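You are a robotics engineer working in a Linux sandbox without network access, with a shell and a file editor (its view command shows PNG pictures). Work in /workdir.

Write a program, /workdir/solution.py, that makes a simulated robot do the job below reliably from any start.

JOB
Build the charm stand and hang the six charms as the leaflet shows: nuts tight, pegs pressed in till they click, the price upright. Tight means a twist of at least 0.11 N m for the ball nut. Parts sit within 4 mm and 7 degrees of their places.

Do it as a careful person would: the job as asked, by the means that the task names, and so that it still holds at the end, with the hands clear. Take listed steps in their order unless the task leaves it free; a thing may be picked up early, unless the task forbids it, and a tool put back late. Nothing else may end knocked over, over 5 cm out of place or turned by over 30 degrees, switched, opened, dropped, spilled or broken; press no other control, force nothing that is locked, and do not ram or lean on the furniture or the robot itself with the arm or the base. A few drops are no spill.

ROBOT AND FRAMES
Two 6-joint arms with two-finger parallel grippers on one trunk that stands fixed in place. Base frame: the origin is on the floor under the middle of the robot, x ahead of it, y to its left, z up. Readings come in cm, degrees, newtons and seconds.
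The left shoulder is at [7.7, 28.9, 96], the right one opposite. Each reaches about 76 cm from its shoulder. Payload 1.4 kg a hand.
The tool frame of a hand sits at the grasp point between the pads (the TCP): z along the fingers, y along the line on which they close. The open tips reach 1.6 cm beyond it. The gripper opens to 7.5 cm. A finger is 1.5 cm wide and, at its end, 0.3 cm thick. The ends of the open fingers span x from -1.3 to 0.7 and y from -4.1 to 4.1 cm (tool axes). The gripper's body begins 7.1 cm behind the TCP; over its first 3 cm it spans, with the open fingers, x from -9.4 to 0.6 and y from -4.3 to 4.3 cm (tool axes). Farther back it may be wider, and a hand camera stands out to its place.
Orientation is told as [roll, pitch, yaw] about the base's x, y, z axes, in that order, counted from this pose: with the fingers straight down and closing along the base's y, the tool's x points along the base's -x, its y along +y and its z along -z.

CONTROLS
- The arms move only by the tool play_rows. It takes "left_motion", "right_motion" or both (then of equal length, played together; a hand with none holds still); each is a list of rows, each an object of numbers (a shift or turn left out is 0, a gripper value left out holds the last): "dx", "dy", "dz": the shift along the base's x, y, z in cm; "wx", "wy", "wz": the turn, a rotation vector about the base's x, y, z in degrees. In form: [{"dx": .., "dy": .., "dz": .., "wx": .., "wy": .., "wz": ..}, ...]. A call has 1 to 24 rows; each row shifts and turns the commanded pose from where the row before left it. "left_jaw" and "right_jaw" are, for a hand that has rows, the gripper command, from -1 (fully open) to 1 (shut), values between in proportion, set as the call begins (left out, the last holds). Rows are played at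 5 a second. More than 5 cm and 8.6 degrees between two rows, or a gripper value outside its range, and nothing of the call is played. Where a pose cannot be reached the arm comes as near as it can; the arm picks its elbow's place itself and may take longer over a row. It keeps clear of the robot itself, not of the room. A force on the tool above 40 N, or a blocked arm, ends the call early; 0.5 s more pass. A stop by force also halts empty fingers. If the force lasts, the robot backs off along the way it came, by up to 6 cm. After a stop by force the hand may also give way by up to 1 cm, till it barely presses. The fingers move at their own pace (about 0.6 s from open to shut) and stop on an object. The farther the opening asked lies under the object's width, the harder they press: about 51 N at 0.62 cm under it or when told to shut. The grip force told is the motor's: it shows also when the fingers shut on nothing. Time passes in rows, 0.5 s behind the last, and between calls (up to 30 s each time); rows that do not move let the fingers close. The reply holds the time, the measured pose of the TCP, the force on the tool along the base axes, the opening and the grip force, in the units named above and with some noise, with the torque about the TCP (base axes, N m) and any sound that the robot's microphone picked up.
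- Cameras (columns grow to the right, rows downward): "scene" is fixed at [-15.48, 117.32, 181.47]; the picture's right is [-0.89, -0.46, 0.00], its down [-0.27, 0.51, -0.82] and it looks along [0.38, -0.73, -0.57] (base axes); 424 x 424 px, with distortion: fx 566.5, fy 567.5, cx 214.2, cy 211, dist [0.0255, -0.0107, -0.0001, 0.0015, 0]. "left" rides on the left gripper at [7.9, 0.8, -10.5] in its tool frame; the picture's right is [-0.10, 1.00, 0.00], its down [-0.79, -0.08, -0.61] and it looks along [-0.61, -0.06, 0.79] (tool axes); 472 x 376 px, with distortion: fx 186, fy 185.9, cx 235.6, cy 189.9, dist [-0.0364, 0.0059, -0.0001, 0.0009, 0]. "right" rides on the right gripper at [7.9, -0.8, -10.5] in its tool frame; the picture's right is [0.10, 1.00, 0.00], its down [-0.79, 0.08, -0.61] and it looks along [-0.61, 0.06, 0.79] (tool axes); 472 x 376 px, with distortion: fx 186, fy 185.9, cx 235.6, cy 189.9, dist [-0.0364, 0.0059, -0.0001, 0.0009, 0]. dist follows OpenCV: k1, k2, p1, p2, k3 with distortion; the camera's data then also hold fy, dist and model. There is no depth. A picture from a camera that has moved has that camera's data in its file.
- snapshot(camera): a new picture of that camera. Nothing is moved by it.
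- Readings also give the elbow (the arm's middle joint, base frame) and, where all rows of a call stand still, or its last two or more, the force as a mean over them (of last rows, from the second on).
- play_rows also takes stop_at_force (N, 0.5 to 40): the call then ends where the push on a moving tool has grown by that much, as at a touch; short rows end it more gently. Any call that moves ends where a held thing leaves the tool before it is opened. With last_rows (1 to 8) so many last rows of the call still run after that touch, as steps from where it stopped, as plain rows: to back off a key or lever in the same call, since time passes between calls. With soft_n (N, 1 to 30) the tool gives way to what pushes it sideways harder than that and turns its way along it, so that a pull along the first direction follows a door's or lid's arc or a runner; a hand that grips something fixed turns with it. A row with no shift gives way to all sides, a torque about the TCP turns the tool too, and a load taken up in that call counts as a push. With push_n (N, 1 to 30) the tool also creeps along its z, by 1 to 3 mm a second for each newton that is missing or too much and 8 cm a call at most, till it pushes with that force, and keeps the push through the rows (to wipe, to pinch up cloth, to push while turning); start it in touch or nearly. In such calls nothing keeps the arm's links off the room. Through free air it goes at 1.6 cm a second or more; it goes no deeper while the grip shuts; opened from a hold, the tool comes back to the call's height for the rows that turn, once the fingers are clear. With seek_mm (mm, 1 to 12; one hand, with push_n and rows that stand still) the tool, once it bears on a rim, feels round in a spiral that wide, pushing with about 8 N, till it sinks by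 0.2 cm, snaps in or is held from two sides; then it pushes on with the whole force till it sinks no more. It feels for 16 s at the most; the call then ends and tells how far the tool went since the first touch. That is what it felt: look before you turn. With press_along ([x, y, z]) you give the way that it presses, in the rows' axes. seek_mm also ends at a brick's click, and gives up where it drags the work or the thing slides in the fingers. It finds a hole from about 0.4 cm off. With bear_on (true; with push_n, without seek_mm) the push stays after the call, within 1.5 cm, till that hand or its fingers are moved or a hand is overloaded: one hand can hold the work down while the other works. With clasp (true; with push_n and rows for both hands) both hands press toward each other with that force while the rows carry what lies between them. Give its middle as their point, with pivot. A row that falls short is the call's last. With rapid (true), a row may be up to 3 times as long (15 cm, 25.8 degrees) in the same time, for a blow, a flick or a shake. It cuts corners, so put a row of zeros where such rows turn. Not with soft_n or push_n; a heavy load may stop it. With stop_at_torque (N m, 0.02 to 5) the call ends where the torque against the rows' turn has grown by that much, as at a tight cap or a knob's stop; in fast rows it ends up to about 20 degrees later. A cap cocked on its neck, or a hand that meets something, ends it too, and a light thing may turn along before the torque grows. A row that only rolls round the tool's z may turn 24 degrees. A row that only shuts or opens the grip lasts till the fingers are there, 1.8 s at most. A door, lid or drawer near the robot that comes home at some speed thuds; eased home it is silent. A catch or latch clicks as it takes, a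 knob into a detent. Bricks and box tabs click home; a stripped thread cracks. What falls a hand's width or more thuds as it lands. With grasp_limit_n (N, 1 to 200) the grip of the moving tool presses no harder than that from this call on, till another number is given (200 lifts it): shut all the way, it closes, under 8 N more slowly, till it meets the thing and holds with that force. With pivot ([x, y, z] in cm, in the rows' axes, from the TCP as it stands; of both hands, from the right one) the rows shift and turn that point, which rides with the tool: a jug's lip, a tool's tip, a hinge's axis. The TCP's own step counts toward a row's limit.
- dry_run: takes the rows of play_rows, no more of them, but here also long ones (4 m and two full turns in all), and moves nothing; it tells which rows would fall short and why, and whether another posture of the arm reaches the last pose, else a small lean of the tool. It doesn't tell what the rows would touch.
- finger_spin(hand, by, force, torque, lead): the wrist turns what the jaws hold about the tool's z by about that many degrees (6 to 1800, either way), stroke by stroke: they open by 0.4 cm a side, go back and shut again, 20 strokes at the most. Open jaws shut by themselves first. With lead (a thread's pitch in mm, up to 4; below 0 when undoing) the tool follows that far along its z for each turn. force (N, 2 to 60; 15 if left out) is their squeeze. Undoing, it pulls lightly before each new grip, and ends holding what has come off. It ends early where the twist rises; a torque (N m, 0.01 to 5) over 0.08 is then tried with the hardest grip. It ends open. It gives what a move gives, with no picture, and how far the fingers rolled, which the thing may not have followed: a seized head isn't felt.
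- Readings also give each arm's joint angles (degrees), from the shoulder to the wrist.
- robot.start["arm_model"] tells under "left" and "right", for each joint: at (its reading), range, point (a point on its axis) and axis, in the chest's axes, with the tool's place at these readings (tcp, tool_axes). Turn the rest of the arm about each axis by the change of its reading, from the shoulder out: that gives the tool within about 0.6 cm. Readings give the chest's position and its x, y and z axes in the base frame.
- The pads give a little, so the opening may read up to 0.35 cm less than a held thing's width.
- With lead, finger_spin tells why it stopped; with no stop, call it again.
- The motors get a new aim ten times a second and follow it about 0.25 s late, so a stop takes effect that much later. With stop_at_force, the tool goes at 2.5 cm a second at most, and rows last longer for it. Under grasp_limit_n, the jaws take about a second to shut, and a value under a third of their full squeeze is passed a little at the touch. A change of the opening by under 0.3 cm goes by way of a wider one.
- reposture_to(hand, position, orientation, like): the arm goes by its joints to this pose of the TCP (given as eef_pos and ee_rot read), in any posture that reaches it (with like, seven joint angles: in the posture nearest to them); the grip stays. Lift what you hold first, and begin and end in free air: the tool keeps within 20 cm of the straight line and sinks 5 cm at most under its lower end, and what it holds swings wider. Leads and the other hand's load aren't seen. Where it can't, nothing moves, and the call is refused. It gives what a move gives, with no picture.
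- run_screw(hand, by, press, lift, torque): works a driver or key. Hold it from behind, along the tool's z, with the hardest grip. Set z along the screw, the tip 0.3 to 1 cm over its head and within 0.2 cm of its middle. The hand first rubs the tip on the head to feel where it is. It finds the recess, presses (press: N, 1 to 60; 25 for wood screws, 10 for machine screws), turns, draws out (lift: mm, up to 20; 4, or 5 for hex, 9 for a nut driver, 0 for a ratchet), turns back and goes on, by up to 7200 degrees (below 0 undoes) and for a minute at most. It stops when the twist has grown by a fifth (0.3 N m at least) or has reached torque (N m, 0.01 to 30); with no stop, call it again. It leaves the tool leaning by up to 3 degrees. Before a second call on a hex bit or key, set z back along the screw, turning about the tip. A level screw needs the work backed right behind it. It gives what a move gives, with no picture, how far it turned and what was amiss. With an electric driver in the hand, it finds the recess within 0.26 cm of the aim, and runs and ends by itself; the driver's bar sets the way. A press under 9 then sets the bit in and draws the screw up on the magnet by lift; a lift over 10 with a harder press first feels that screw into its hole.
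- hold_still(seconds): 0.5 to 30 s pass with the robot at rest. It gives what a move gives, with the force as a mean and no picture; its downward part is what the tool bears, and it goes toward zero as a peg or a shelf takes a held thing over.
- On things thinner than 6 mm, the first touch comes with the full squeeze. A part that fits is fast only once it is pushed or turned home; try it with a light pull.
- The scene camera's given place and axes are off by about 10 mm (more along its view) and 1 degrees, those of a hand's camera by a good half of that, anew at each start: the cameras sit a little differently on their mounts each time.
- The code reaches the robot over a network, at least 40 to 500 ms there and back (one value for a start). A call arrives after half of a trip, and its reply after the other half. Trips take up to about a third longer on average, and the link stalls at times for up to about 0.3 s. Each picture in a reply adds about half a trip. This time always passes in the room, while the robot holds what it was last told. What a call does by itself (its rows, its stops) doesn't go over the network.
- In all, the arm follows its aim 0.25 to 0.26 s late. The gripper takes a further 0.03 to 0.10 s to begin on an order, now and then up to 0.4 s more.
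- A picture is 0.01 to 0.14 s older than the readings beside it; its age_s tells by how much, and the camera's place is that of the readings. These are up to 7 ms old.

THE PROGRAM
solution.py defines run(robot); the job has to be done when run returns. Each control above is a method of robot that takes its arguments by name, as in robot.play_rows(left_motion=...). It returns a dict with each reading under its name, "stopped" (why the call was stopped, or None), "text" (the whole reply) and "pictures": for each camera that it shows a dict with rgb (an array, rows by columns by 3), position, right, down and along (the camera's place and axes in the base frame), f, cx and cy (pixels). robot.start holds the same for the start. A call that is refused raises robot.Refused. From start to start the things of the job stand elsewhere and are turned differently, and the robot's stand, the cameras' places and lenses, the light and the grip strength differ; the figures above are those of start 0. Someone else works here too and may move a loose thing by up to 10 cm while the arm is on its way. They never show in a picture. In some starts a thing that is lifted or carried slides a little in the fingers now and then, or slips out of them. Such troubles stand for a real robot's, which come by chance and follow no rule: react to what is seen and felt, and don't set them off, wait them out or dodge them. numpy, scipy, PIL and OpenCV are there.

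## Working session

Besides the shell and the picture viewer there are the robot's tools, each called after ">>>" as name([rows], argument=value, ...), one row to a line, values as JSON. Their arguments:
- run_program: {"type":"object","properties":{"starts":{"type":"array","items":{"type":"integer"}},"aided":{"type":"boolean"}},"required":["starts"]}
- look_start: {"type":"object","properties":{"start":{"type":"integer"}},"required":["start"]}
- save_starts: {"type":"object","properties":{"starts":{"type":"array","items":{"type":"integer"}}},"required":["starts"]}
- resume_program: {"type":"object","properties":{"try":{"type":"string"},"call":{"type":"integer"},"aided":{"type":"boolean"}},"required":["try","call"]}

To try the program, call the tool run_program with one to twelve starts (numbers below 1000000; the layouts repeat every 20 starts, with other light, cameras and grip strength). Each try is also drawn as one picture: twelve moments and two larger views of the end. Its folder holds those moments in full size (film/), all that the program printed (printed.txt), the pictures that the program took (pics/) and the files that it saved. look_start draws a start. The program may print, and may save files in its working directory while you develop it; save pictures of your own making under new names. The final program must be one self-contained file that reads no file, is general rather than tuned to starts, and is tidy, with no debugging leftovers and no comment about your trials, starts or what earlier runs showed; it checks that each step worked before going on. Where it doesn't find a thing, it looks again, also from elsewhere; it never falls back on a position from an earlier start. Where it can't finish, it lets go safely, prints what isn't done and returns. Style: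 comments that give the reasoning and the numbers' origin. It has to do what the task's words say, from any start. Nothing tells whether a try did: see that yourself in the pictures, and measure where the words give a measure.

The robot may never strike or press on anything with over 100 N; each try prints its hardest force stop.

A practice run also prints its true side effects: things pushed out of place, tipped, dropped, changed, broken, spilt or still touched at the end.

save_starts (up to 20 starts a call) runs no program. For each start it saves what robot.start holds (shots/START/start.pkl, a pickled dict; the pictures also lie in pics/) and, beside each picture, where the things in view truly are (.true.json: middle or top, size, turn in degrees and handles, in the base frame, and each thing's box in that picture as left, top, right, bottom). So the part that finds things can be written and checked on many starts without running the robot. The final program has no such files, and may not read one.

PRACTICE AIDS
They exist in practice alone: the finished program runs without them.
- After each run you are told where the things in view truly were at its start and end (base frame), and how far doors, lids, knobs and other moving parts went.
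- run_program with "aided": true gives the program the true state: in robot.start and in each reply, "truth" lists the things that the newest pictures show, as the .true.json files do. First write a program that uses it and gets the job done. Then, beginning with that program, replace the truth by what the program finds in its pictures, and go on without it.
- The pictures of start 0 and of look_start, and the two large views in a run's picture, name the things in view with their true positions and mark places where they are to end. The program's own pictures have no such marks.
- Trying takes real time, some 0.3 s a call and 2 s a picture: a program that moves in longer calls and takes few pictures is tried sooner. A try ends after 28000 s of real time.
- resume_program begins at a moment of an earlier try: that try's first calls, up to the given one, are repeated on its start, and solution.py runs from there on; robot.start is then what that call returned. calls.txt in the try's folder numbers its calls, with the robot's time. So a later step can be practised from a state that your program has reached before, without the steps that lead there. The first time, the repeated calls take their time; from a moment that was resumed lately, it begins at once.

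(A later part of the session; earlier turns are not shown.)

```bash
cd /workdir; cat src/60_grips.py src/30_parts.py
```

```text
# ---------------------------------------------------------------- choosing grips
# The stand is near the end of the arms' reach, so a grip that lifts a part often can't fit
# it. All grips are tried at both ends, and where none does for both, the part changes hands.

Grip = namedtuple("Grip", "pose width cost")               # the tool's pose in the part's frame
Hold = namedtuple("Hold", "cost hand grip turn approach")  # a grip on the part, turned in itself
GAP = 2.0    # the fingers come and go this much wider than the part
ASKEW_GAP = 3.5
APPROACH = 4.0
LIFT = 3.5 * Z  # frees every part from its rack


def grips_at(point, axis, width, cost=0.0, depths=(0.0,)):
    """All grips that close along an axis, with the point that far beyond the middle of the pads."""
    for y, z, depth in itertools.product((axis, -axis), circle(axis, 36)[0], depths):
        R = np.column_stack([np.cross(y, z), y, z])
        yield Grip(pose(point - R @ [-0.35 + 0.45 * depth, 0, depth], R), width, cost + 0.5 * depth)


def spins(axis, count):
    return np.array([pose(R=rot(axis * 360 * i / count)) for i in range(count)])


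# Where each kind of part may be held: point, closing axis, width, cost and depths. From the front the
# header is held by its upper rear and lower front edge, so that the lower finger slopes up over the pegs.
GRIP_PLACES = {
    "post": [((0, 0, z), Y, 1.8, cost, (0.0, 0.8)) for z, cost in ((4, 0), (5.5, 0), (7.5, 0.2), (11.7, 0.6))],
    "rail": [((0, y, 1.6), X, 1.8, abs(y) / 8, (0.6,)) for y in (0, 3.5, -3.5)]
    + [((0, y, 1.2), Z, RAIL_HEIGHT, abs(y) / 4) for y in (0, 2, -2)],
    "nut": [((0, 0, 1.3), Y, 2.6, 0, (1.1,))],
    "price": [((0, 0, 3.6), Y, 6.0, 0.5, (0.3,)), ((0, 0, 3.8), X, 0.5, 0, (0.6,))]
    + [((0, y, 3.4), X, 0.5, 0.5, (0.6,)) for y in (2, -2)],
    "header": [((0, y, 3.3), X, 1.0, abs(y) / 5, (0.4,)) for y in (0, 4.6, -4.6)]
    + [((0, y, HEADER_HEIGHT / 2), rot(20 * Y) @ Z, 4.57, abs(y) / 5, (0.7,)) for y in (0, 1.5, -1.5)],
    "peg": [((-4.3, 0, 0), Y, 1.4, 0, (1.15,))],
    "charm": [((0, 0, 0), Y, 2 * RING, 0, (0.6,)), ((0, 0, -3.5), X, 0.8, 1, (0.6,))],
}
# The turns that leave a part looking the same.
SYMMETRY = {"post": spins(Z, 4), "rail": spins(Z, 1), "nut": spins(Z, 24), "price": spins(Z, 1),
            "header": spins(Z, 1), "peg": spins(X, 24), "charm": spins(Z, 2)}


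def strain(spare):
    """The cost of a posture that is that near to the end of a joint's range."""
    return np.maximum(1 - spare / 25, 0) ** 2 * 3


def cheapest(starts, ends):
    """The best pair of holds with the same hand and grip, or None."""
    pairs = [(a, b) for a in starts for b in ends if a.hand == b.hand and a.grip is b.grip]
    return min(pairs, key=lambda pair: pair[0].cost + pair[1].cost, default=None)


class Grips(Routes):
    """Finds the grips that reach, and the chain of them from where a part is to where it goes."""

    def __init__(self, robot):
        super().__init__(robot)
        self.known_grips = {}
        self.whim = 0.0                # after a failure, chance has this much say in the choice of a hold
        self.spots = np.zeros((0, 3))  # places on the table that are known to be free

    def grips(self, name):
        """The grips in which nothing but the pads touches the part."""
        shape = self[name].shape
        if shape not in self.known_grips:
            part = Obstacles([(shape, np.eye(4))])
            self.known_grips[shape] = [
                grip for place in GRIP_PLACES[kind_of(name)] for grip in grips_at(*place)
                if part.room(self.gripper("left", grip.pose, grip.width + 0.5)) > 0.12
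                and part.room(self.gripper("left", grip.pose, 0)[:1]) > 0.7]
        return self.known_grips[shape]

    def holds(self, name, place, out, grips=None, hands=HANDS, dislike=None, slack=GAP, turns=None):
        """The ways to hold a part at a place and all along the shift out, the cheapest first.

        There has to be room for the fingers to open by slack."""
        grips = grips or self.grips(name)
        turns = SYMMETRY[kind_of(name)] if turns is None else turns
        others = self.obstacles(HANDS, [self[name]])
        part = Obstacles([(self[name].shape, place)])
        poses = (place @ turns)[None] @ np.array([grip.pose for grip in grips])[:, None]
        corners = np.vstack([apply(T, shape.corners) for shape, T in self.gripper("left", np.eye(4), 3)])
        above = (poses[..., 2, :3] @ corners.T).min(-1) + poses[..., 2, 3] > TABLE
        found = []
        for hand in hands:
            q = self.aim_at(hand, poses)
            spare = np.minimum(leeway(q), leeway(self.aim_at(hand, pose(out) @ poses)))
            costs = strain(spare) + strain((q[..., 2] - JOINT_MIN[2]) / 2) + (dislike(hand, poses) if dislike else 0)
            costs[(spare < 5) | ~above] = np.inf
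            for grip, row, cost in zip(grips, poses, costs):
                for i in np.argsort(cost)[:min(np.isfinite(cost).sum(), 10)]:
                    room, approach = self.way_in(hand, row[i], grip.width, slack, out, others, part)
                    if room > 0.2:
                        total = cost[i] + grip.cost + 4 * (1 - room) ** 2 + self.whim * self.random.random()
                        found.append(Hold(total, hand, grip, turns[i], approach))
                        break
        return sorted(found, key=lambda hold: hold.cost)

    def starts(self, name):
        """The holds in which a part can be picked up.

        If the header is too far off for any, a hand that comes askew may do: the rack turns as the fingers shut."""
        place = self[name].pose
        found = self.holds(name, place, LIFT)
        for angle in (7, 12, 17, 22) if name == "header" and self[name].parent else ():
            for y in (4.6, -4.6) if not found else ():
                turns = np.array([turned(np.eye(4), s * angle * Z, y * Y) for s in (1, -1)])
                grips = [grip for grip in self.grips(name) if grip.width == 1 and abs(grip.pose[1, 3] - y) < 1]
                found += self.holds(name, place, LIFT, grips, slack=ASKEW_GAP, turns=turns)
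        return found

    def way_in(self, hand, T, width, slack, out, others, part):
        """The room that the open hand has at T, and the best shift by which to come and go."""
        opening = min(width + slack, OPEN)
        room = others.room(self.arm(hand, self.aim_at(hand, T), opening))
        if room > 0.2:
            room = min(room, others.room(self.gripper(hand, shifted(T, out), width)), others.room(self.gripper(hand, T, width)) + 0.1)
        if room > 0.2:
            for approach in (-T[:3, 2], unit(unit(out) - T[:3, 2]), unit(out)):
                approach = APPROACH * unit(approach - (approach @ T[:3, 1]) * T[:3, 1])
                steps = [self.gripper(hand, shifted(T, share * approach), opening) for share in (0.4, 1)]
                if norm(approach) > 1 and leeway(self.aim_at(hand, shifted(T, approach))) > 3 and all(
                        others.room(step) > room - 0.1 and part.room(step) > 0.2 * slack for step in steps):
                    return room, approach
        return 0, None

    def meeting(self, name, giver, given, taken):
        """Where in the air the other hand can take the part over with the grip taken, or None."""
        taker = OTHER[giver]

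        def there_and_back(hand, grip):
            return [self.gripper(hand, grip.pose @ pose(-back * Z), min(grip.width + GAP, OPEN)) for back in (0, 1.5, APPROACH)]

        for hand, still, other in ((giver, given, taken), (taker, taken, given)):
            holding = Obstacles(self.gripper(hand, still.pose, still.width))
            part = Obstacles([(self[name].shape, np.eye(4))])
            if any(holding.room(step) < 0.8 or part.room(step) < 0.4 for step in there_and_back(OTHER[hand], other)):
                return None
        places = np.tile(np.eye(4), (2500, 1, 1))
        places[:, :3, :3] = Rotation.random(len(places), random_state=self.random).as_matrix()
        places[:, :3, 3] = self.random.uniform([34, -12, 86], [52, 12, 108], (len(places), 3))
        places = places @ pose(-given.pose[:3, 3])
        postures = [self.aim_at(hand, places @ grip.pose @ pose(-back * Z))
                    for back in (0, APPROACH) for hand, grip in ((giver, given), (taker, taken))]
        spare = np.min([leeway(q) for q in postures], 0)
        others = self.obstacles(HANDS, [self[name]])
        for i in np.argsort(-spare)[:min((spare > 8).sum(), 12)]:
            arms = self.arm(giver, postures[0][i], given.width), self.arm(taker, postures[1][i], OPEN)
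            if others.room([*arms[0], *arms[1], (self[name].shape, places[i])], 3) > 2.5 and all(
                    Obstacles(a[:2]).room(b, 3) > 2.5 for a, b in (arms, arms[::-1])):
                return places[i]
        return None

    def passes(self, name, starts, ends, most=3000):
        """The cheapest start, and a grip and place at which the other hand takes over for one of the ends."""
        pairs = sorted(((a, b) for a in starts for b in ends if a.hand != b.hand), key=lambda p: p[0].cost + p[1].cost)
        turns = SYMMETRY[kind_of(name)]
        for start, end in pairs[:most]:
            for turn in turns[::math.ceil(len(turns) / 4)]:
                taken = end.grip._replace(pose=turn @ end.grip.pose)
                place = self.meeting(name, start.hand, start.grip, taken)
                if place is not None:
                    return start, taken, place
        return None

    def relay(self, name, starts, ends):
        """A start, and a hold and a place at which it can be set down and taken up again for one of the ends."""
        best = np.inf, None
        for spot in self.spots[self.clearance(self.spots + Z, [self[name]]) > 4]:
            place = pose(spot)
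            pairs = [cheapest(holds, self.holds(name, place, LIFT, list({id(h.grip): h.grip for h in holds}.values())))
                     for holds in (starts, ends)]
            if all(pairs):
                cost = sum(hold.cost for pair in pairs for hold in pair)
                best = min(best, (cost, (*pairs[0], place)), key=lambda pair: pair[0])
        return best[1]

    def chain_of(self, name, starts, ends):
        """The hold to begin with, and the first change of grip after it with its place, if one is needed."""
        direct = cheapest(starts, ends)
        if direct:
            return direct[0], None, None
        # A nut is too small for four fingers.
        found = (self.relay if kind_of(name) == "nut" else self.passes)(name, starts, ends)
        if found:
            return found
        # There and back again, by way of any grip from which an end can be taken.
        for i in self.random.permutation(len(self.grips(name)))[:120]:
            for hand in {OTHER[end.hand] for end in ends[:6]}:
                middle = [Hold(0, hand, self.grips(name)[i], None, None)]
                found = self.passes(name, starts, middle, 4)
                if found and self.passes(name, middle, ends, 4):
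                    return found
        raise Failed("no way to hold it")
# ---------------------------------------------------------------- the kit
# The sizes come from fitting these shapes to close pictures of the parts. A part's x
# points to the back of the stand, its y to the left as seen from the front, its z up.

# A material's colour is (log R/G, log G/B) relative to the table's, how far that may stray
# along and across its hue, and the range of its lightness (log G) relative to the table's.
COLOURS = {
    "walnut": (0.26, 0.20, 0.13, 0.055, -1.9, -0.40),
    "oak": (0.18, 0.27, 0.11, 0.040, -1.6, 0.25),
    "birch": (0.125, 0.225, 0.10, 0.040, -1.3, 0.25),
    "teal": (-0.52, 0.07, 0.25, 0.090, -1.2, 0.30),
    "star": (0.21, 0.95, 0.48, 0.110, -1.3, 0.30),
    "flower": (0.44, -0.08, 0.20, 0.085, -1.5, 0.10),
    "cloud": (-0.28, -0.35, 0.27, 0.110, -1.7, 0.10),
    "butterfly": (0.31, -0.36, 0.24, 0.110, -2.0, -0.20),
    "tree": (-0.28, 0.56, 0.30, 0.120, -1.5, 0.10),
    "house": (0.78, 0.21, 0.32, 0.090, -2.0, -0.30),
    "black": (0.03, 0.04, 0.20, 0.130, -4.0, -0.90),
    "white": (0.03, 0.05, 0.14, 0.070, -3.0, 0.60),
    "steel": (0.01, 0.01, 0.16, 0.090, -3.0, 0.60),
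}
M = {name: i for i, name in enumerate(COLOURS)}
PALETTE = np.array(list(COLOURS.values()), np.float32)
CHARMS = ("star", "flower", "cloud", "butterfly", "tree", "house")  # the leaflet's order, from the left

POSTS = ("post 0", "post 1")
PLINTH_TOP, POST_X, POST_Y, SLOT_X, SLOT_DEPTH = 1.8, 2.2, 14.2, -3.43, 1.1
TENON, POST, STUD = 1.6, 12.5, 3.3            # lengths of a post's three pieces
RAIL_HEIGHT, PEG_PITCH, PEG_Z, DOWEL_Y = 2.4, 4.6, 1.3, 4.6
PIN, PEG_END = 1.15, -4.85                    # a peg's ends, from its shoulder
DOWEL, HEADER_HEIGHT, RING = 1.5, 4.5, 1.4    # RING is the outer radius of a charm's ring
RING_HEIGHT = {"star": 5.6, "flower": 5.6, "cloud": 4.8, "butterfly": 5.5, "tree": 5.5, "house": 5.5}
CHARM_SLOTS = [(x, y) for x in (-9.0, 0.0, 9.0) for y in (2.8, -2.8)]
WEIGHT = {"post": 0.45, "rail": 0.9, "header": 0.35, "price": 0.1}  # newtons, from the arm's sag


def kind_of(name):
    return "charm" if name in CHARMS else name.split()[0]


def peg_y(i):
    return (2.5 - i) * PEG_PITCH


def lobes(circles, middle):
    """The outline of overlapping (y, z, radius) circles, all round a point within them."""
    t = np.radians(np.arange(0, 360, 10))
    rays = np.column_stack([np.cos(t), np.sin(t)])
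    c = np.array(circles)
    along = rays @ (c[:, :2] - middle).T
    square = along ** 2 - ((c[:, :2] - middle) ** 2).sum(1) + c[:, 2] ** 2
    return middle + rays * np.where(square > 0, along + np.sqrt(np.abs(square)), 0).max(1)[:, None]


def mirrored(half):
    """A whole outline from its side with y > 0, given from the bottom to the apex."""
    return half + [(-y, z) for y, z in half[-2::-1]]


def charm_outlines():
    fifths = np.radians(np.arange(90, 450, 36))
    star = [(r * math.cos(t), -3.48 + r * math.sin(t)) for t, r in zip(fifths, itertools.cycle((1.68, 0.75)))]
    petals = [(1.05 * math.cos(t), -3.45 + 1.05 * math.sin(t), 0.6) for t in fifths[::2]]
    wings = [(s * y, z, r) for s in (1, -1) for y, z, r in ((0.78, -2.7, 0.82), (0.65, -4.15, 0.65))]
    puffs = [(0.9, -3.4, 0.7), (-0.9, -3.4, 0.7), (0, -2.7, 0.9), (0, -3.4, 0.7)]
    return {"star": star,
            "flower": lobes(petals + [(0, -3.45, 0.9)], np.array([0, -3.45])),
            "cloud": lobes(puffs, np.array([0, -3.2])),
            "butterfly": lobes(wings + [(0, -3.3, 0.8)], np.array([0, -3.3])),
            "tree": mirrored([(1.6, -4.8), (0.75, -3.6), (1.2, -3.6), (0, -1.8)]),
            "house": mirrored([(1.25, -4.8), (1.25, -3.4), (1.6, -3.4), (0, -1.8)])}


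def kit_shapes():
    walnut, oak, birch = M["walnut"], M["oak"], M["birch"]
    origin = np.zeros(3)
    plinth = Shape().box((-5, -16.2, 0), (5, 16.2, PLINTH_TOP), walnut).slot((SLOT_X, 0, PLINTH_TOP), 0.6, 6.13, walnut)
    rail = Shape().box((-0.9, -16, 0), (0.9, 16, RAIL_HEIGHT), oak)
    header = Shape().box((-0.5, -6.2, 0), (0.5, 6.2, HEADER_HEIGHT), M["teal"])
    for s in (1, -1):
        plinth.slot((POST_X, s * POST_Y, PLINTH_TOP), 1.23, 1.23, walnut)
        rail.bore((0, s * POST_Y, RAIL_HEIGHT), Z, 0.32, oak).bore((0, s * DOWEL_Y, RAIL_HEIGHT), Z, 0.31, oak)
        header.lathe((0, s * DOWEL_Y, 0), Z, [(-DOWEL, 0.28), (0, 0.28)], walnut, (True, False))
    for i in range(6):
        rail.bore((-0.9, peg_y(i), PEG_Z), -X, 0.3, oak)
    post = Shape().box((-0.9, -0.9, 0), (0.9, 0.9, POST), M["white"]).box((-0.57, -0.57, -TENON), (0.57, 0.57, 0), oak)
    post.lathe(origin, Z, [(POST, 0.28), (POST + STUD, 0.28)], M["steel"], (False, True))
    peg = Shape().lathe(origin, X, [(0, 0.26), (PIN - 0.1, 0.26), (PIN, 0.2)], walnut, (False, True))
    peg.lathe(origin, X, [(-3.0, 0.4), (0, 0.4)], walnut, (False, True))
    peg.lathe(origin, X, [(PEG_END, 0.47), (-4.5, 0.7), (-4.1, 0.7), (-3.0, 0.4)], walnut, (True, False))
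    ball = [(1.1 + 1.3 * math.sin(a), 1.3 * math.cos(a)) for a in np.radians(np.linspace(-57.8, 67.4, 8))]
    charm_rack = Shape().box((-11, -5.5, 0), (11, 5.5, 2.0), birch)
    for x, y in CHARM_SLOTS:
        charm_rack.slot((x, y, 2.0), 1.0, 3.5, birch)
    shapes = {"plinth": plinth, "rail": rail, "header": header, "post": post, "peg": peg, "charm rack": charm_rack,
              "nut": Shape().lathe(origin, Z, ball, walnut),
              "price": Shape().box((-0.25, -3, 0), (0.25, 3, 4.8), M["black"]),
              "kit rack": Shape().box((-2, -6.4, 0), (18.5, 6.4, 2.4), birch),
              "peg rack": Shape().box((-1.23, -12.5, 0), (1.23, 12.5, 1.35), birch)}
    for _, y, _ in RACKS["peg rack"].values():  # the ribs beside each groove
        shapes["peg rack"].solid(cuboid((-1.23, y - 0.75, 1.35), (1.23, y + 0.75, 1.75)), opaque=False)
    hoop = circle(X, 10)[0] * RING
    for name, outline in charm_outlines().items():
        shapes[name] = Shape().prism(outline, -0.4, 0.4, M[name], opaque=False)
        shapes[name].solid(cuboid((-0.4, -0.6, -4.0), (0.4, 0.6, -2.9)))
        shapes[name].solid(np.vstack([hoop - 0.12 * X, hoop + 0.12 * X]), opaque=False)
    return shapes


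# What each rack holds, and where. The charms' slots are told apart by colour.
RACKS = {"kit rack": {"price": (0, 0, 1.3), "header": (8, 0, 2.4), "post 0": (16.5, 3.5, 2.4), "post 1": (16.5, -3.5, 2.4)},
         "peg rack": {f"peg {i}": (2.19, (2.5 - i) * 4.2, 1.86) for i in range(6)}}

# A finger's two edges that stand out against the room in its own camera's picture, from
# the tip back, with y counted outward from the pad.
FINGER_OUTER = [(0.67, 0.12, 1.67), (0.67, 0.43, 0.01), (0.73, 0.67, -1.49), (0.74, 1.63, -3.79)]
FINGER_INNER = [(-0.33, 0.02, 1.78), (-1.79, 0.0, 0.13), (-4.1, 0.16, -2.49)]


def finger_shape(s):
    """The finger on the side s of the tool's y: a triangular plate that thins towards its tip."""
    def layers(*rows):
        return [(x, s * y, z) for z, back, inner, outer in rows for x in (back, 0.7) for y in (inner, outer)]

    shape = Shape().solid(layers((1.7, -0.4, 0, 0.2), (-1.5, -3.25, 0.05, 0.75)), spacing=0.45)
    shape.solid(layers((-1.5, -3.25, 0.05, 0.75), (-3, -4.9, 0.15, 1.4)))
    shape.solid(layers((-3, -4.9, 0.15, 1.4), (-4.5, -9.4, 0.2, 2.3), (-6, -9.4, 0.2, 2.6)), spacing=1.0)
    for edge, out in ((FINGER_OUTER, s * Y), (FINGER_INNER, -s * Y)):
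        points = np.array(edge) * [1, s, 1]
            shape.straight(a, b, out + 3 * X - 3 * Z, out - 3 * X + 3 * Z, M["black"])
    return shape


def palm_shape():
    """The gripper's slides and motor, and the hand camera on its stalk."""
    ring = circle(Z, 10)[0] * 3.0 - CRANK * X
    shape = Shape().solid(cuboid((-9.4, -4.6, -8.3), (0.6, 4.6, -5.8)), spacing=1.1)
    shape.solid(np.vstack([ring - 8.3 * Z, ring - 20 * Z]), spacing=1.4)
    shape.solid(cuboid((6.8, -2.0, -12.6), (9.6, 2.0, -9.7)), opaque=False, spacing=1.1)
    return shape.solid(cuboid((-1.5, -1, -11.6), (6.8, 1, -10.6)), opaque=False, spacing=1.1)
```

```bash
cd /workdir; sed -n 95,536p src/40_vision.py
```

```text
    def match(self, marks, uv, normal, spread):
        """Each edge's likeliest offset within about spread pixels, its weight, and whether it can be seen."""
        offset, score, visible = self.steps(marks, uv, normal, int(2.5 * spread.max()) + 1)
        score = score * np.exp(-0.5 * (offset / spread[:, None]) ** 2)
        best = np.arange(len(score)), score.argmax(1)
        return offset[best], score[best] ** 2 / (score.sum(1) + 0.05), visible


# ---------------------------------------------------------------- the estimate
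# The readings are off by degrees, but mostly through a constant offset in each joint and in
# each arm's foot. One Kalman filter holds those, the cameras' seats and the pose of each thing, and is
# corrected by the things' edges in every picture. So a held part and its hole are always
# placed by the same measure.

SLACK = np.array([0.08, 0.08, 0.08, 0.16, 0.16, 0.16])  # what constant offsets leave unexplained at the tool
ON_TABLE = np.array([1.0, 1.0, 0, 0, 0, 2.5])            # the ways in which a thing slides, per cm
IN_FINGERS = np.array([0.15, 0.02, 0.15, 0.4, 2.0, 0.4])  # and how a part settles in a grip, in the tool's axes
# Pegs slide in the grooves of their rack, and the rail sways on the loose posts.
SHIFTY = {("peg", "peg rack"): [0.6, 0, 0, 0, 0, 0], ("rail", "plinth"): [0.4, 0.25, 0.1, 0.1, 1.5, 0.8]}
# The spreads and the foot's mean pose come from a calibration of the arms by their cameras.
JOINT_OFFSETS = np.array([0.5, 0.6, 0.7, 3.0, 1.4, 3.0])
FOOT, FOOT_SPREAD = np.array([-0.35, 0, -0.05, 0, -0.85, 0]), np.array([0.3, 0.3, 0.3, 0.2, 0.5, 0])


def twist(d):
    return pose(d[:3], rot(d[3:]))


def twists(d):
    poses = np.tile(np.eye(4), (len(d), 1, 1))
    poses[:, :3, :3] = Rotation.from_rotvec(d[:, 3:], degrees=True).as_matrix()
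    poses[:, :3, 3] = d[:, :3]
    return poses


def carry(T):
    """Turns a small shift and turn of a frame into those of the frame in which T is its pose."""
    R, (x, y, z) = T[:3, :3], np.radians(T[:3, 3])
    A = np.zeros((6, 6))
    A[:3, :3] = A[3:, 3:] = R
    A[:3, 3:] = np.array([[0, -z, y], [z, 0, -x], [-y, x, 0]]) @ R
    return A


class Frame:
    """A thing, hand or camera, with its pose in its parent's frame."""

    def __init__(self, name, shape=None, parent=None, local=None):
        self.name, self.shape, self.parent = name, shape, parent
        self.local = np.eye(4) if local is None else local
        self.rows = None       # its six places in the filter
        # For edges across x and across y: how many of their points the last picture could show,
        # and how many of those were where they should be.
        self.tally = np.zeros((2, 2), int)

    @property
    def seen(self):
        return self.tally[0].sum()

    @property
    def agreement(self):
        return self.tally[1].sum() / max(self.seen, 1)

    @property
    def pose(self):
        return self.local if self.parent is None else self.parent.pose @ self.local

    def under(self, other):
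        return self is other or (self.parent is not None and self.parent.under(other))

    def response(self, n):
        """How it moves, in its own axes, with each of the filter's n numbers."""
        J = np.zeros((6, n)) if self.parent is None else carry(inv(self.local)) @ self.parent.response(n)
        if self.rows is not None:
            J[:, self.rows] += np.eye(6)
        return J

    def nudge(self, d):
        self.local = self.local @ twist(d)


def sag(q):
    """How far the arm's weight bends each joint beyond its reading, by the same calibration."""
    _, shoulder, elbow, wrist, side, _ = np.radians(q).T
    fore, lean = np.sin(shoulder + elbow - math.radians(BEND)), math.pi - shoulder - elbow - wrist
    return np.stack([0 * fore, 0.26 * np.sin(shoulder) + 0.68 * fore, -0.46 * fore, 0.59 * np.sin(lean),
                     0.47 * np.cos(lean) * np.cos(side), 0 * fore]).T


class Joints(Frame):
    """The end of an arm on its foot: its joint readings plus their offsets."""

    def __init__(self, hand, foot):
        super().__init__(hand + " joints", None, foot)
        self.hand, self.q, self.offset = hand, np.zeros(6), np.zeros(6)

    def angles(self, q):
        return q + self.offset + sag(q + self.offset)

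    def links(self, q):
        """Like chain, but where the arm truly is at the readings q."""
        T, points, axes = chain(self.hand, self.angles(q))
        F = self.parent.local @ pose(-arm_base(self.hand))
        return F @ T, apply(F, points), axes @ F[:3, :3].T

    def readings(self, T):
        q = posture(self.hand, pose(arm_base(self.hand)) @ inv(self.parent.local) @ T)
        return q - sag(q) - self.offset

    def read(self, q):
        self.q = q
        self.local = shifted(chain(self.hand, self.angles(q))[0], -arm_base(self.hand))

    def response(self, n):
        J = carry(inv(self.local)) @ self.parent.response(n)
        J[:, self.rows] = np.kron(np.eye(2), self.local[:3, :3].T) @ jacobian(self.hand, self.angles(self.q))
        return J

    def nudge(self, d):
        self.offset = self.offset + d
        self.read(self.q)


class Scene:
    """All that is known about where things are."""

    def __init__(self, mounts):
        self.shapes = kit_shapes()
        self.frames, self.things, self.lost = [], {}, {}
        self.cov = np.zeros((0, 0))
        self.white = {}
        self.random = np.random.default_rng(0)
        self.joints, self.tools, self.eyes, self.fingers = {}, {}, {}, {}
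        palm = palm_shape()
        for hand in HANDS:
            foot = self.track(Frame(hand + " foot", None, None, pose(arm_base(hand)) @ twist(FOOT)), FOOT_SPREAD)
            self.joints[hand] = self.track(Joints(hand, foot), JOINT_OFFSETS)
            # The foot's x makes up for the offsets in a middle pose, so that only the tool's direction is far off there.
            A = np.eye(len(self.cov))
            A[foot.rows.start, self.joints[hand].rows] = -jacobian(hand, posture(hand, tool((30, 20 * SIDE[hand], 95))))[0]
            self.cov = A @ self.cov @ A.T
            self.tools[hand] = self.track(Frame(hand, palm, self.joints[hand]), SLACK)
            self.eyes[hand] = self.track(Frame(hand + " camera", None, self.tools[hand], mounts[hand]),
                                         [0.5, 0.5, 0.8, 0.6, 0.6, 0.6])
            self.fingers[hand] = [Frame(hand + " finger", finger_shape(s), self.tools[hand]) for s in (1, -1)]

    def __getitem__(self, name):
        return self.things[name]

    def track(self, frame, spread):
        frame.rows = slice(len(self.cov), len(self.cov) + 6)
        self.cov = np.pad(self.cov, (0, 6))
        self.frames.append(frame)
        self.doubt(frame, spread)
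        return frame

    def doubt(self, frame, spread):
        self.cov[frame.rows, frame.rows] += np.diag(np.square(spread))

    def put(self, name, parent, local, spread):
        """Enters a thing, or gives it a new parent and pose."""
        if name not in self.things:
            shape = self.shapes.get(name) or self.shapes[name.split()[0]]
            self.things[name] = self.lost.pop(name, None) or self.track(Frame(name, shape), np.zeros(6))
        thing = self.things[name]
        thing.parent, thing.local = parent, local.copy()
        self.cov[thing.rows] = self.cov[:, thing.rows] = 0
        self.doubt(thing, spread)
        return thing

    def forget(self, name):
        for thing in self.family(self[name]):
            self.lost[thing.name] = self.things.pop(thing.name)

    def state(self):
        return self.cov.copy(), [dict(vars(frame)) for frame in self.frames]

    def restore(self, state):
        self.cov = state[0].copy()
        for frame, fields in zip(self.frames, state[1]):
            vars(frame).update(fields)

    def fade(self, frame, home, keep):
        """Keeps only that share of how a frame differs from its home pose."""
        frame.local = between(home, frame.local, keep)
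        self.cov[frame.rows] *= keep
        self.cov[:, frame.rows] *= keep

    def read(self, hand, q, width):
        """Takes new readings. The unexplained part of the error fades as the arm moves on."""
        joints, tool_frame = self.joints[hand], self.tools[hand]
        moved = norm(q - joints.q)
        keep = math.exp(-moved / 60 - 0.05 * min(moved, 1))
        joints.read(q)
        self.fade(tool_frame, np.eye(4), keep)
        self.doubt(tool_frame, SLACK * math.sqrt(1 - keep ** 2))
        self.doubt(joints, np.full(6, 0.002 * math.sqrt(moved)))
        for s, finger in zip((1, -1), self.fingers[hand]):
            finger.local = pose(s * width / 2 * Y)

    def relative(self, frame, other):
        """How frame moves against other, in other's axes, with each of the filter's numbers."""
        n = len(self.cov)
        return carry(inv(other.pose) @ frame.pose) @ frame.response(n) - other.response(n)

    def uncertainty(self, frame, other, point=(0, 0, 0)):
        """Standard deviations, along frame's axes, of its point against other."""
        J = carry(pose(-np.asarray(point, float))) @ self.relative(other, frame)
        return np.sqrt(np.diag(J @ self.cov @ J.T))

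    def bodies(self):
        return [*self.things.values(), *self.tools.values(), *self.fingers["left"], *self.fingers["right"]]

    def balance(self, pic):
        """Takes out the camera's colour cast, which the table in its first picture gives."""
        if pic.hand not in self.white:
            grid = np.stack(np.meshgrid(np.arange(30.0, 70), np.arange(-35.0, 35), [TABLE]), -1).reshape(-1, 3)
            Q = apply(inv(self.eyes[pic.hand].pose), grid)
            uv = pic.project(Q)
            tints = sample(pic.tint, uv[pic.within(Q, uv)][None])[0]
            self.white[pic.hand] = np.median(tints[tints[:, 2] > np.percentile(tints[:, 2], 55)], axis=0)
        pic.tint -= self.white[pic.hand]

    def marks(self, pic, things):
        """Points about 3 pixels apart on the visible edges: rows as from Shape.edges, and whose they are."""
        camera = self.eyes[pic.hand].pose
        to_camera = inv(camera)
        rows, points = [np.zeros((0, 13))], [np.zeros((0, 3))]
        for i, thing in enumerate(things):
            T = to_camera @ thing.pose
            E = thing.shape.edges(inv(T)[:3, 3])
            Q = apply(T, E[:, :3])
            uv = pic.project(Q)
            length = np.linalg.norm(pic.project(Q + 0.01 * E[:, 3:6] @ T[:3, :3].T) - uv, axis=1) * 100 * E[:, 9]
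            keep = pic.within(Q, uv) & (np.diff(np.floor(np.cumsum(np.minimum(length, 3)) / 3), prepend=0) > 0)
            keep &= Q[:, 2] > 6  # nearer than that, a millimetre is more than the search reaches
            rows.append(np.column_stack([E[keep], np.full(keep.sum(), i)]))
            points.append(Q[keep])
        rows, points = np.vstack(rows), np.vstack(points)
        rays, free = unit(points), np.ones(len(rows), bool)
        for body in self.bodies():
            T = to_camera @ body.pose
            back = inv(T)
            own = np.array([thing is body for thing in things])[rows[:, 12].astype(int)]
            gripper = body.name not in self.things
            for planes, middle, radius, opaque in body.shape.solids:
                middle = apply(T, middle)
                near = free & (np.linalg.norm(np.cross(rays, middle), axis=1) < radius + 0.3) & ~(own & gripper)
                if opaque and near.any():
                    # The gripper is taken a little larger, so that its edges aren't mistaken for a part's.
                    free[near] = ~blocked(back[:3, 3], apply(back, points[near]), planes, 0.15 if gripper else -0.02)
        return rows[free]

    def linearise(self, pic, things, marks):
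        """Where the marks fall in the picture, their normals, their depth and their response.

        That is given both to a move in the camera's axes and to each of the filter's numbers."""
        eye = self.eyes[pic.hand]
        to_camera = inv(eye.pose)
        owner = marks[:, 12].astype(int)
        T = np.array([to_camera @ thing.pose for thing in things])[owner]
        Q, tangent, out = np.einsum("nij,nkj->kni", T[:, :3, :3], marks[:, :9].reshape(-1, 3, 3))
        Q = Q + T[:, :3, 3]
        uv = pic.project(Q)
        lens = np.stack([(pic.project(Q + 0.01 * axis) - uv) * 100 for axis in np.eye(3)], -1)
        normal = unit(np.einsum("nij,nj->ni", lens, tangent)[:, ::-1] * [1, -1])
        G = np.einsum("ni,nij->nj", normal, lens)
        sign = np.where((G * out).sum(1) < 0, -1, 1)[:, None]
        G = sign * np.hstack([G, np.radians(np.cross(Q, G))])
        J = np.zeros((len(marks), len(self.cov)))
        for i in np.unique(owner):
            J[owner == i] = G[owner == i] @ self.relative(things[i], eye)
        return uv, normal * sign, Q[:, 2], G, J

    def correct(self, J, offset, weight, moved):
        """One step of the iterated filter; moved is how far the earlier steps went."""
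        used = np.nonzero(J.any(0))[0]
        J, cov = J[:, used], self.cov[:, used]
        information = J.T @ (J * weight[:, None])
        gain = np.linalg.solve(np.eye(len(used)) + cov[used] @ information, cov.T).T
        total = gain @ (J.T @ (weight * offset) + information @ moved[used])
        for frame in self.frames:
            frame.nudge((total - moved)[frame.rows])
        gained = gain @ information @ cov.T
        return total, (gained + gained.T) / 2

    def anneal(self, score, G, cov):
        """The offsets, by a move with that covariance, which put most marks on steps; and their log odds."""
        count, reach = len(G), score.shape[1] // 2
        A = G @ np.linalg.cholesky(cov + 1e-9 * np.eye(6))
        moves = self.random.normal(size=(700, 6)) * np.linspace(0, 1.6, 700)[:, None]
        for blur in (4.0, 2.6, 1.7, 1.1, 1.0):
            table = np.minimum(cv2.filter2D(score, -1, np.exp(-0.5 * (np.arange(-9.0, 10) / blur) ** 2)[None]), 1)
            columns = np.clip(np.rint(moves @ A.T).astype(int) + reach, 0, 2 * reach)
            odds = table[np.arange(count), columns].sum(1) * 0.6 / (1 + count / 120) - 0.5 * (moves ** 2).sum(1)
            best = moves[np.argsort(-odds)[:15]]
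            # Steps that move the marks by about the blur, and so go far along what few marks fix.
            stride = np.linalg.cholesky(np.linalg.inv(np.eye(6) + A.T @ A * 6 / (count * blur ** 2)))
            moves = np.vstack([best, np.repeat(best, 20, 0) + self.random.normal(size=(300, 6)) @ stride.T])
        return A @ best[0], odds.max()

    def surprise(self, thing):
        """The covariance of what may happen to a thing unannounced: a push, or a slide in the fingers."""
        if thing.parent in self.tools.values():
            A = carry(inv(thing.local)) * IN_FINGERS * 5
        elif thing.parent is None:
            A = np.diag(ON_TABLE * 0.7)
        else:
            A = np.diag(SHIFTY.get((kind_of(thing.name), thing.parent.name), np.zeros(6)))
        return A @ A.T

    def catch(self, pic, things, marks):
        """Brings the estimate near enough for a narrow search, the best seen things first.

        Each move is tried on a whole thing's edges, so that no edge is taken for its neighbour."""
        eye, owner = self.eyes[pic.hand], marks[:, 12].astype(int)
        families = [np.array([other.under(thing) for other in things])[owner] for thing in things]
        moved, told = np.zeros(len(self.cov)), np.zeros_like(self.cov)
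        for thing, family in sorted(zip(things, families), key=lambda pair: -pair[1].sum()):
            own = marks[family][::max(1, math.ceil(family.sum() / 160))]
            if len(own) < 8 or thing.rows is None:
                continue
            uv, normal, _, G, J = self.linearise(pic, things, own)
            R, extra = self.relative(thing, eye), self.surprise(thing)
            covs = [R @ self.cov @ R.T, R @ self.cov @ R.T + R[:, thing.rows] @ extra @ R[:, thing.rows].T]
            reach = 2.2 * math.sqrt(((G @ covs[1]) * G).sum(1).max())
            if reach < 3:
                continue
            score = pic.steps(own, uv, normal, int(min(reach + 4, 45)))[1]
            offset, odds = self.anneal(score, G, covs[0])
            if extra.any():
                other, other_odds = self.anneal(score, G, covs[1])
                if other_odds > odds + 4:
                    log("   surprise", thing.name, odds, other_odds, np.abs(other).max())  #D
                    self.cov[thing.rows, thing.rows] += extra
                    offset = other
            hits = pic.match(own, uv + offset[:, None] * normal, normal, np.full(len(own), 1.5))[1]
            step, gained = self.correct(J, offset, hits * (hits.mean() > 0.15) * 8 / (8 + len(own)), 0 * moved)
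            moved, told = moved + step, told + gained
            self.cov -= gained
        self.cov += told
        return moved

    def fit(self, pic, things):
        """Draws the estimate onto the picture, first by a wide search and then by a narrow one."""
        for thing in things:
            thing.tally = np.zeros((2, 2), int)
        moved = self.catch(pic, things, self.marks(pic, things)) if things else None
        marks = self.marks(pic, things) if things else []
        if len(marks) < 8:
            return
        owner = marks[:, 12].astype(int)
        # The errors along one thing's edges go together, so many points count for less each.
        crowd = 1 + np.bincount(owner)[owner] / 30
        for spread in (2.2, 1.6, 1.2, 1.0):
            uv, normal, depth, G, J = self.linearise(pic, things, marks)
            offset, weight, visible = pic.match(marks, uv, normal, np.hypot(spread, 0.04 * pic.f[0] / depth))
            variance = (0.3 ** 2 + (0.02 * pic.f[0] / depth) ** 2 + 0.1 * (spread - 1) ** 2) * crowd
            moved, gained = self.correct(J, offset, weight / variance, moved)
        self.cov -= gained
        telling = visible & (marks[:, 11] == OUTLINE)
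        for i, thing in enumerate(things):
            own = telling & (owner == i)
            axes = (inv(self.eyes[pic.hand].pose) @ self.root(thing).pose)[:3, :2]
            across = np.abs(G[own, :3] @ axes).argmax(1)
            thing.tally = np.array([np.bincount(k, minlength=2) for k in (across, across[weight[own] > 0.2])])

    def probes(self, pic, things, frame, margin, most=70, eye=None):
        """Pairs of points just inside and outside the coloured outlines, in frame's axes.

        With eye, a point in those axes, they are all taken, not only those that pic should show."""
        if eye is None:
            marks = self.marks(pic, things)
        rows = []
        for i, thing in enumerate(things):
            T = inv(frame.pose) @ thing.pose
            E = marks[marks[:, 12] == i] if eye is None else thing.shape.edges(apply(inv(T), eye))
            E = E[(E[:, 11] == OUTLINE) & (E[:, 10] < M["white"])]
            P, out = apply(T, E[:, :3]), E[:, 6:9] @ T[:3, :3].T
            rows.append(np.column_stack([P - min(margin, 0.45) * out, P + margin * out, E[:, 10], E[:, 9]]))
        rows = np.vstack(rows)
        if len(rows) > most:
            share = np.cumsum(np.ones(len(rows)) if eye is None else rows[:, 7])
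            rows = rows[np.searchsorted(share, (np.arange(most) + 0.5) * share[-1] / most)]
        return rows

    def climb(self, pic, probes, start, spread, rounds=4, tries=200):
        """A random search for the best pose near start, in ever smaller steps."""
        for i in range(rounds):
            steps = self.random.normal(size=(tries, 6)) * spread * 0.55 ** i
            steps[0] = 0
            poses = start @ twists(steps)
            rating = pic.rate(probes, poses)
            start = poses[rating.argmax()]
        return start, rating.max()

    def aim(self, pic, things):
        """Turns a camera whose direction is still vague until the known things fall into place."""
        eye = self.eyes[pic.hand]
        probes = self.probes(pic, things, eye, 0.8, 120)
        if len(probes) > 20:
            turn = self.climb(pic, probes, np.eye(4), [0, 0, 0, 4, 4, 3], 4, 700)[0]
            marks = self.marks(pic, things)
            uv, normal, _, _, J = self.linearise(pic, things, marks)
            points = np.array([apply(turn @ inv(eye.pose) @ things[int(m[12])].pose, m[:3]) for m in marks])
            offset = ((pic.project(points) - uv) * normal).sum(1)
            self.cov -= self.correct(J, offset, np.full(len(marks), 0.3 / len(marks)), np.zeros(len(self.cov)))[1]

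    def seat(self, pic):
        """Finds how the camera sits on its hand from where the open fingers show."""
        eye, fingers = self.eyes[pic.hand], self.fingers[pic.hand]
        probes = self.probes(pic, fingers, eye, 0.25, 80)
        eye.local = eye.local @ inv(self.climb(pic, probes, np.eye(4), [0.6, 0.6, 0.9, 0, 0, 0], 5, 400)[0])
        self.fit(pic, fingers)
        return min(finger.agreement for finger in fingers) > 0.6

    def root(self, thing):
        return thing if thing.parent is None else self.root(thing.parent)

    def family(self, thing):
        return [other for other in self.things.values() if other.under(thing)]

    def search(self, pic, things, places, headings):
        """The best pose on the table for things[0] and what it carries, and its rating."""
        camera = self.eyes[pic.hand].pose
        to_camera = inv(camera)
        found = []
        for angle in headings:
            eye = rot([0, 0, -angle]) @ (camera[:3, 3] - places.mean(0))
            probes = self.probes(pic, things, things[0], 1.0, 40, eye)
            poses = np.tile(flat(0, 0, angle), (len(places), 1, 1))
            poses[:, :3, 3] = places
            rating = pic.rate(probes, to_camera @ poses)
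            found += [(rating[i], poses[i]) for i in np.argsort(-rating)[:2]]
        best = None, 0.0
        for _, T in sorted(found, key=lambda f: -f[0])[:6]:
            probes = self.probes(pic, things, things[0], 0.5, 90, apply(inv(T), camera[:3, 3]))
            T, rating = self.climb(pic, probes, to_camera @ T, [0.7, 0.7, 0, 0, 0, 3 * (len(headings) > 1)], 3, 80)
            best = max(best, (camera @ T, rating), key=lambda f: f[1])
        return best
```

```bash
cd /workdir; ls runs | tail -18; for d in runs/033*; do echo $d $(wc -l < $d/calls.txt) $(grep -c snapshot $d/calls.txt) $(tail -1 $d/calls.txt | cut -c1-40); done; cat dev/devlog.py | head -120; cat /tmp/sol_stub.py
```

```text
030_start7
031_start2
032_start7
033_start20
033_start21
033_start22
033_start23
033_start26
033_start27
033_start28
033_start29
033_start31
033_start33
033_start34
033_start37
034_start20
035_start20
036_start20
runs/033_start20 776 185 776 1625.1 s snapshot
runs/033_start21 786 280 786 1424.9 s snapshot
runs/033_start22 730 270 730 1047.2 s snapshot
runs/033_start23 1036 346 1036 1568.8 s snapshot
runs/033_start26 1086 400 1086 1483.1 s snapshot
runs/033_start27 1299 335 1299 2431.7 s snapshot
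runs/033_start28 327 126 327 492.2 s snapshot
runs/033_start29 1034 278 1034 1756.1 s snapshot
runs/033_start31 601 204 601 718.7 s snapshot
runs/033_start33 342 124 342 347.9 s snapshot
runs/033_start34 793 308 793 1371.8 s snapshot
runs/033_start37 685 238 685 678.3 s snapshot
import os; os.environ['OPENBLAS_NUM_THREADS']='1'
import numpy as np
np.set_printoptions(precision=2,suppress=True,linewidth=200)
class L: f=None; clock=0.0; calls=0; truth=None; quiet=False
def log(*a):
    if L.quiet: return
    a=[round(x,2) if isinstance(x,(float,np.floating)) else x for x in a]
    if L.f: print(f'[{L.calls}|{L.clock:.0f}]',*a,file=L.f,flush=True)
    else: print(*a)
import cv2,pickle,time
L.n=0
def show(K,pic,sc=2):
    if L.quiet: return
    L.n+=1
    log('LOOK',L.n,pic.hand,' '.join(f'{t.name.replace(" ","")}:{t.agreement:.2f}/{t.seen}' for t in K.things.values() if t.seen>5 and (t.agreement<0.6 or t.under(K.tools['left']) or t.under(K.tools['right']))))
    if not L.f: return
    im=cv2.resize((pic.rgb[:,:,::-1]*255).astype(np.uint8),None,fx=sc,fy=sc,interpolation=cv2.INTER_CUBIC)
    th=list(K.things.values())+K.fingers['left']+K.fingers['right']; m=K.marks(pic,th)
    if len(m):
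        uv,n,*_=K.linearise(pic,th,m); o,w,v=pic.match(m,uv,n,np.ones(len(m)))
        for u,k,ww,vv in zip(uv,m[:,11],w,v): cv2.circle(im,tuple(np.int32((u+.5)*sc*16-8)),9,(0,255,0) if ww>.2 else (0,0,255) if vv and k==0 else (255,128,0),-1,cv2.LINE_AA,4)
    os.makedirs('o',exist_ok=True); cv2.imwrite(f'o/{L.n}.jpg',im[::-1,::-1],[cv2.IMWRITE_JPEG_QUALITY,88])
class Spy:
    """Counts and logs the robot's calls."""
    def __init__(s,robot): s.r=robot; s.start=robot.start; s.Refused=robot.Refused; s.last=robot.start; L.truth=robot.start.get('truth')
    def __getattr__(s,name):
        def call(**k):
            try: r=getattr(s.r,name)(**k)
            except s.Refused as e: log('REFUSED',name,str(e)[:200]); raise
            L.calls+=1; L.clock=r.get('clock',L.clock); L.truth=r.get('truth') or L.truth
            if 'clock' in r: s.last=r
            extra=[l for l in r['text'].split('\n') if l and not l.startswith(('clock','left_','right_','chest','stops so far')) and 'joints allow' not in l]
            if extra and name!='snapshot': log('  !!',name,' | '.join(extra)[:400])
            return r
        return call
import copy,traceback,sys
def shapes_of(K): return {**K.shapes,'F0':K.fingers['left'][0].shape,'F1':K.fingers['left'][1].shape,'F2':K.fingers['right'][0].shape,'F3':K.fingers['right'][1].shape,'palm':K.tools['left'].shape,'fore':K.forearm,'wrist':K.wrist}
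def light(p):
    p=copy.copy(p); p.maps={}; p.tint=p.rgb=None; return p
def write(K,extra,f):
    ids={id(v):k for k,v in shapes_of(K).items()}; C=copy.copy(K); C.robot=None; C.known_grips={}; C.pictures={h:light(p) for h,p in K.pictures.items()}
    class P(pickle.Pickler):
        def persistent_id(s,o): return ids.get(id(o))
    P(open(f,'wb')).dump((C,extra))
def restore(f,fresh):
    S=shapes_of(fresh)
    class U(pickle.Unpickler):
        def persistent_load(s,k): return S[k]
    K,extra=U(open(f,'rb')).load(); K.__class__=type(fresh)
    for k,v in fresh.__dict__.items(): K.__dict__.setdefault(k,v)
    K.shapes=fresh.shapes
    if K.motors is fresh.motors: K.motors=dict(K.q)
    return K,extra
class Still:
    class Refused(Exception): pass
    def __init__(s,st=0): s.start=pickle.load(open(f'/workdir/shots/{st}/start.pkl','rb'))
    def reposture_to(s,**k): raise s.Refused()
def dump(K,pic):
    if L.f:
        os.makedirs('o',exist_ok=True); p=copy.copy(pic); p.maps={}; p.tint=None; p.rgb=(pic.rgb*255+.5).astype(np.uint8); write(K,(p,L.truth),f'o/{L.n+1}.pkl')
def save(K,tag): write(K,(L.calls,L.n),f'ck_{tag}.pkl'); log('CHECKPOINT',tag,'call',L.calls)
def begin(robot,cls,ck=None):
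    L.f=open('log.txt','w'); L.t=open('trace.txt','w')
    if not ck: return cls(Spy(robot))
    K,(L.calls,L.n)=restore('/workdir/runs/'+ck+'.pkl',cls(Still())); K.robot=Spy(robot); return K
def trace(K,hand,aim,n):
    if L.f:
        import built; A=built.chain(hand,aim)[0]; B=built.chain(hand,K.q[hand])[0]
        print(f'[{L.calls}|{L.clock:.0f}]',hand,n,'aim',A[:3,3],'miss',B[:3,3]-A[:3,3],'dq',K.q[hand]-aim,'q',K.q[hand].round(),'w',K.width[hand],file=L.t,flush=True)
def truth(name): return [(*t['centre'],t['yaw'],t['tilt']) for t in L.truth or [] if name in t['name']]
def guarded(f):
    def run(robot):
        try: f(robot)
        except Exception: log('CRASH',traceback.format_exc()[-900:])
    return run
def soft(f,*a,**k):
    import built
    try: return f(*a,**k)
    except built.Failed as e: log('failed:',str(e)[:100])
def tell(K,tag,*names):
    K.robot.snapshot(camera='scene'); log(tag,*[truth(n) for n in names])

def job(robot,cls,ck=None,first=None,last=None,skip=(),ahead=None,limit=1e9):
    """Runs the steps with checkpoints; goes on after a failed step where it can."""
    import built
    t0=time.time(); K=begin(robot,cls,ck)
    if not ck: K.survey(); save(K,'survey')
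    if ahead: ahead(K)
    on=first is None
    for what,step,*args in K.steps():
        on=on or what==first
        if not on or what.startswith(tuple(skip)): continue
        t=time.time(); log('STEP',what)
        try: K.attempt(step,*args); log('DONE',what,round(time.time()-t),'s cpu',round(time.process_time())); save(K,what.replace(' ','_'))
        except (built.Failed,KeyError) as e:
            log('GAVE UP',what,repr(e))
            if what in ('left post','right post','rail') or any(K.load(h) for h in built.HANDS): break
        if what==last or time.time()-t0>limit: break
    for h in built.HANDS: soft(K.park,h)
    K.glance(); K.robot.snapshot(camera='scene')
    for t in L.truth or []: log('END',t['name'],t['centre'],t['yaw'],t['tilt'])
    return K
import sys; sys.path.insert(0,'/workdir/dev')
from built import *
@guarded
def run(robot):
    st=int(os.getcwd().split('start')[-1].split('/')[0]) if 'start' in os.getcwd() else -1
    x=[t for t in robot.start['truth'] if 'plinth' in t['name']]
    k=int(round(abs(x[0]['centre'][0]*10))) if x else 0
    print(os.getcwd(),k)
    job(robot,Job,skip=() if k%3==0 else ('nut',),limit=3600)
```

```bash
cd /workdir; grep -h "PLACED\|PICKED" runs/033*/log.txt | awk '{ $1="";$2=""; print }' | awk '{k=$1" "$2; if ($2=="post"||$2=="peg"||$2=="nut") {s=$4; a=$5} else {s=$3; a=$4}; v[k]=v[k]" "s"/"a} END {for (k in v) print k":"v[k]}' | sort | cut -c1-420
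```

```text
butterfly 50: 1.0/
butterfly 51: 0.96/
butterfly 53: 0.96/
butterfly 60: 0.82/[-0.04
butterfly 66: 0.0/[-0.01
butterfly 67: 0.76/[
cloud 33: 0.39/
cloud 38: 0.84/
cloud 39: 0.95/
cloud 55: 0.93/[-0.03
cloud 56: 0.02/[-0.15
cloud 67: 0.0/[-0.03
flower 48: 0.81/
flower 54: 0.76/
flower 59: 0.85/
flower 74: 0.0/[-0.1
flower 79: 0.04/[
flower 86: 0.0/[-0.05
header 108: 0.97/
header 136: 0.99/[-0.02
header 162: 0.01/[
header 189: 0.93/[
header 97: 0.74/
header 98: 0.76/
house 49: 0.78/
house 50: 0.74/
house 58: 0.33/[-0.01
house 71: 0.0/[
nut 0: 25/0.84 49/0.86 20/0.8 47/0.98 25/0.96 51/0.88
nut 1: 21/0.57 57/0.91 30/0.67 50/0.84 28/0.89 58/0.95 21/0.62
peg 0: 4/0.5 91/0.62 16/0.5 93/0.59 6/0.83 88/0.9 2/0.5 90/0.57 15/0.87 80/0.59 6/0.83 80/0.48
peg 1: 10/0.6 95/0.48 7/0.86 87/0.54 12/0.75 93/0.72 3/0.0 94/0.52 10/0.6 9/0.44 93/0.49
peg 2: 9/0.67 78/0.79 11/0.73 5/0.8 61/0.69 4/0.5 69/0.84 5/0.6 8/0.62 83/0.77
peg 3: 8/0.88 77/0.64 1/1.0 82/0.83 9/0.67 87/0.57 14/0.79 91/0.81
peg 4: 1/1.0 99/0.76 6/0.83 5/0.4 105/0.62
peg 5: 7/0.71 99/0.79 3/0.33 101/0.56 8/0.88
post 0: 100/1.0 219/0.98 92/0.98 191/0.99 106/1.0 207/0.99 102/1.0 211/0.97 85/0.76 208/0.97 76/0.99 185/0.97 95/1.0 190/0.96 102/1.0 187/0.96 91/0.99 185/0.96 92/0.99 209/0.98 89/0.96 212/0.98 100/0.99 186/0.96
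post 1: 120/0.98 195/0.98 112/1.0 199/0.98 112/0.98 175/0.99 122/0.99 211/0.99 131/0.99 208/0.99 85/1.0 195/0.98 103/0.97 196/0.95 110/0.97 236/0.98 114/0.99 103/1.0 188/0.99 107/0.98 240/0.96 125/1.0 174/0.99
price 49: 0.92/[ 0.96/[
price 50: 0.94/[
price 53: 0.96/[
price 54: 0.96/[
price 56: 0.96/[
price 65: 1.0/
price 68: 1.0/
price 72: 1.0/
price 73: 0.97/[
price 74: 0.99/
price 75: 0.99/ 0.96/[
price 76: 1.0/
price 77: 0.99/
price 81: 1.0/
price 82: 0.87/
rail 134: 0.94/[0.02
rail 177: 0.94/[
rail 179: 0.78/[0.05
rail 187: 0.94/[0.03
rail 191: 0.98/[-0.02
rail 206: 0.97/[0.05
rail 222: 0.91/[
rail 224: 0.97/[0.04
rail 228: 0.98/[
rail 25: 0.84/
rail 40: 1.0/
rail 42: 1.0/ 1.0/ 1.0/ 1.0/
rail 43: 1.0/
rail 45: 1.0/
rail 46: 1.0/
rail 48: 1.0/
rail 51: 1.0/
star 51: 0.96/
star 57: 0.86/
star 67: 0.81/
star 75: 0.0/[
star 80: 0.0/[
tree 50: 0.78/
tree 51: 0.94/
tree 73: 0.88/[-0.11
tree 74: 0.84/[-0.08
```

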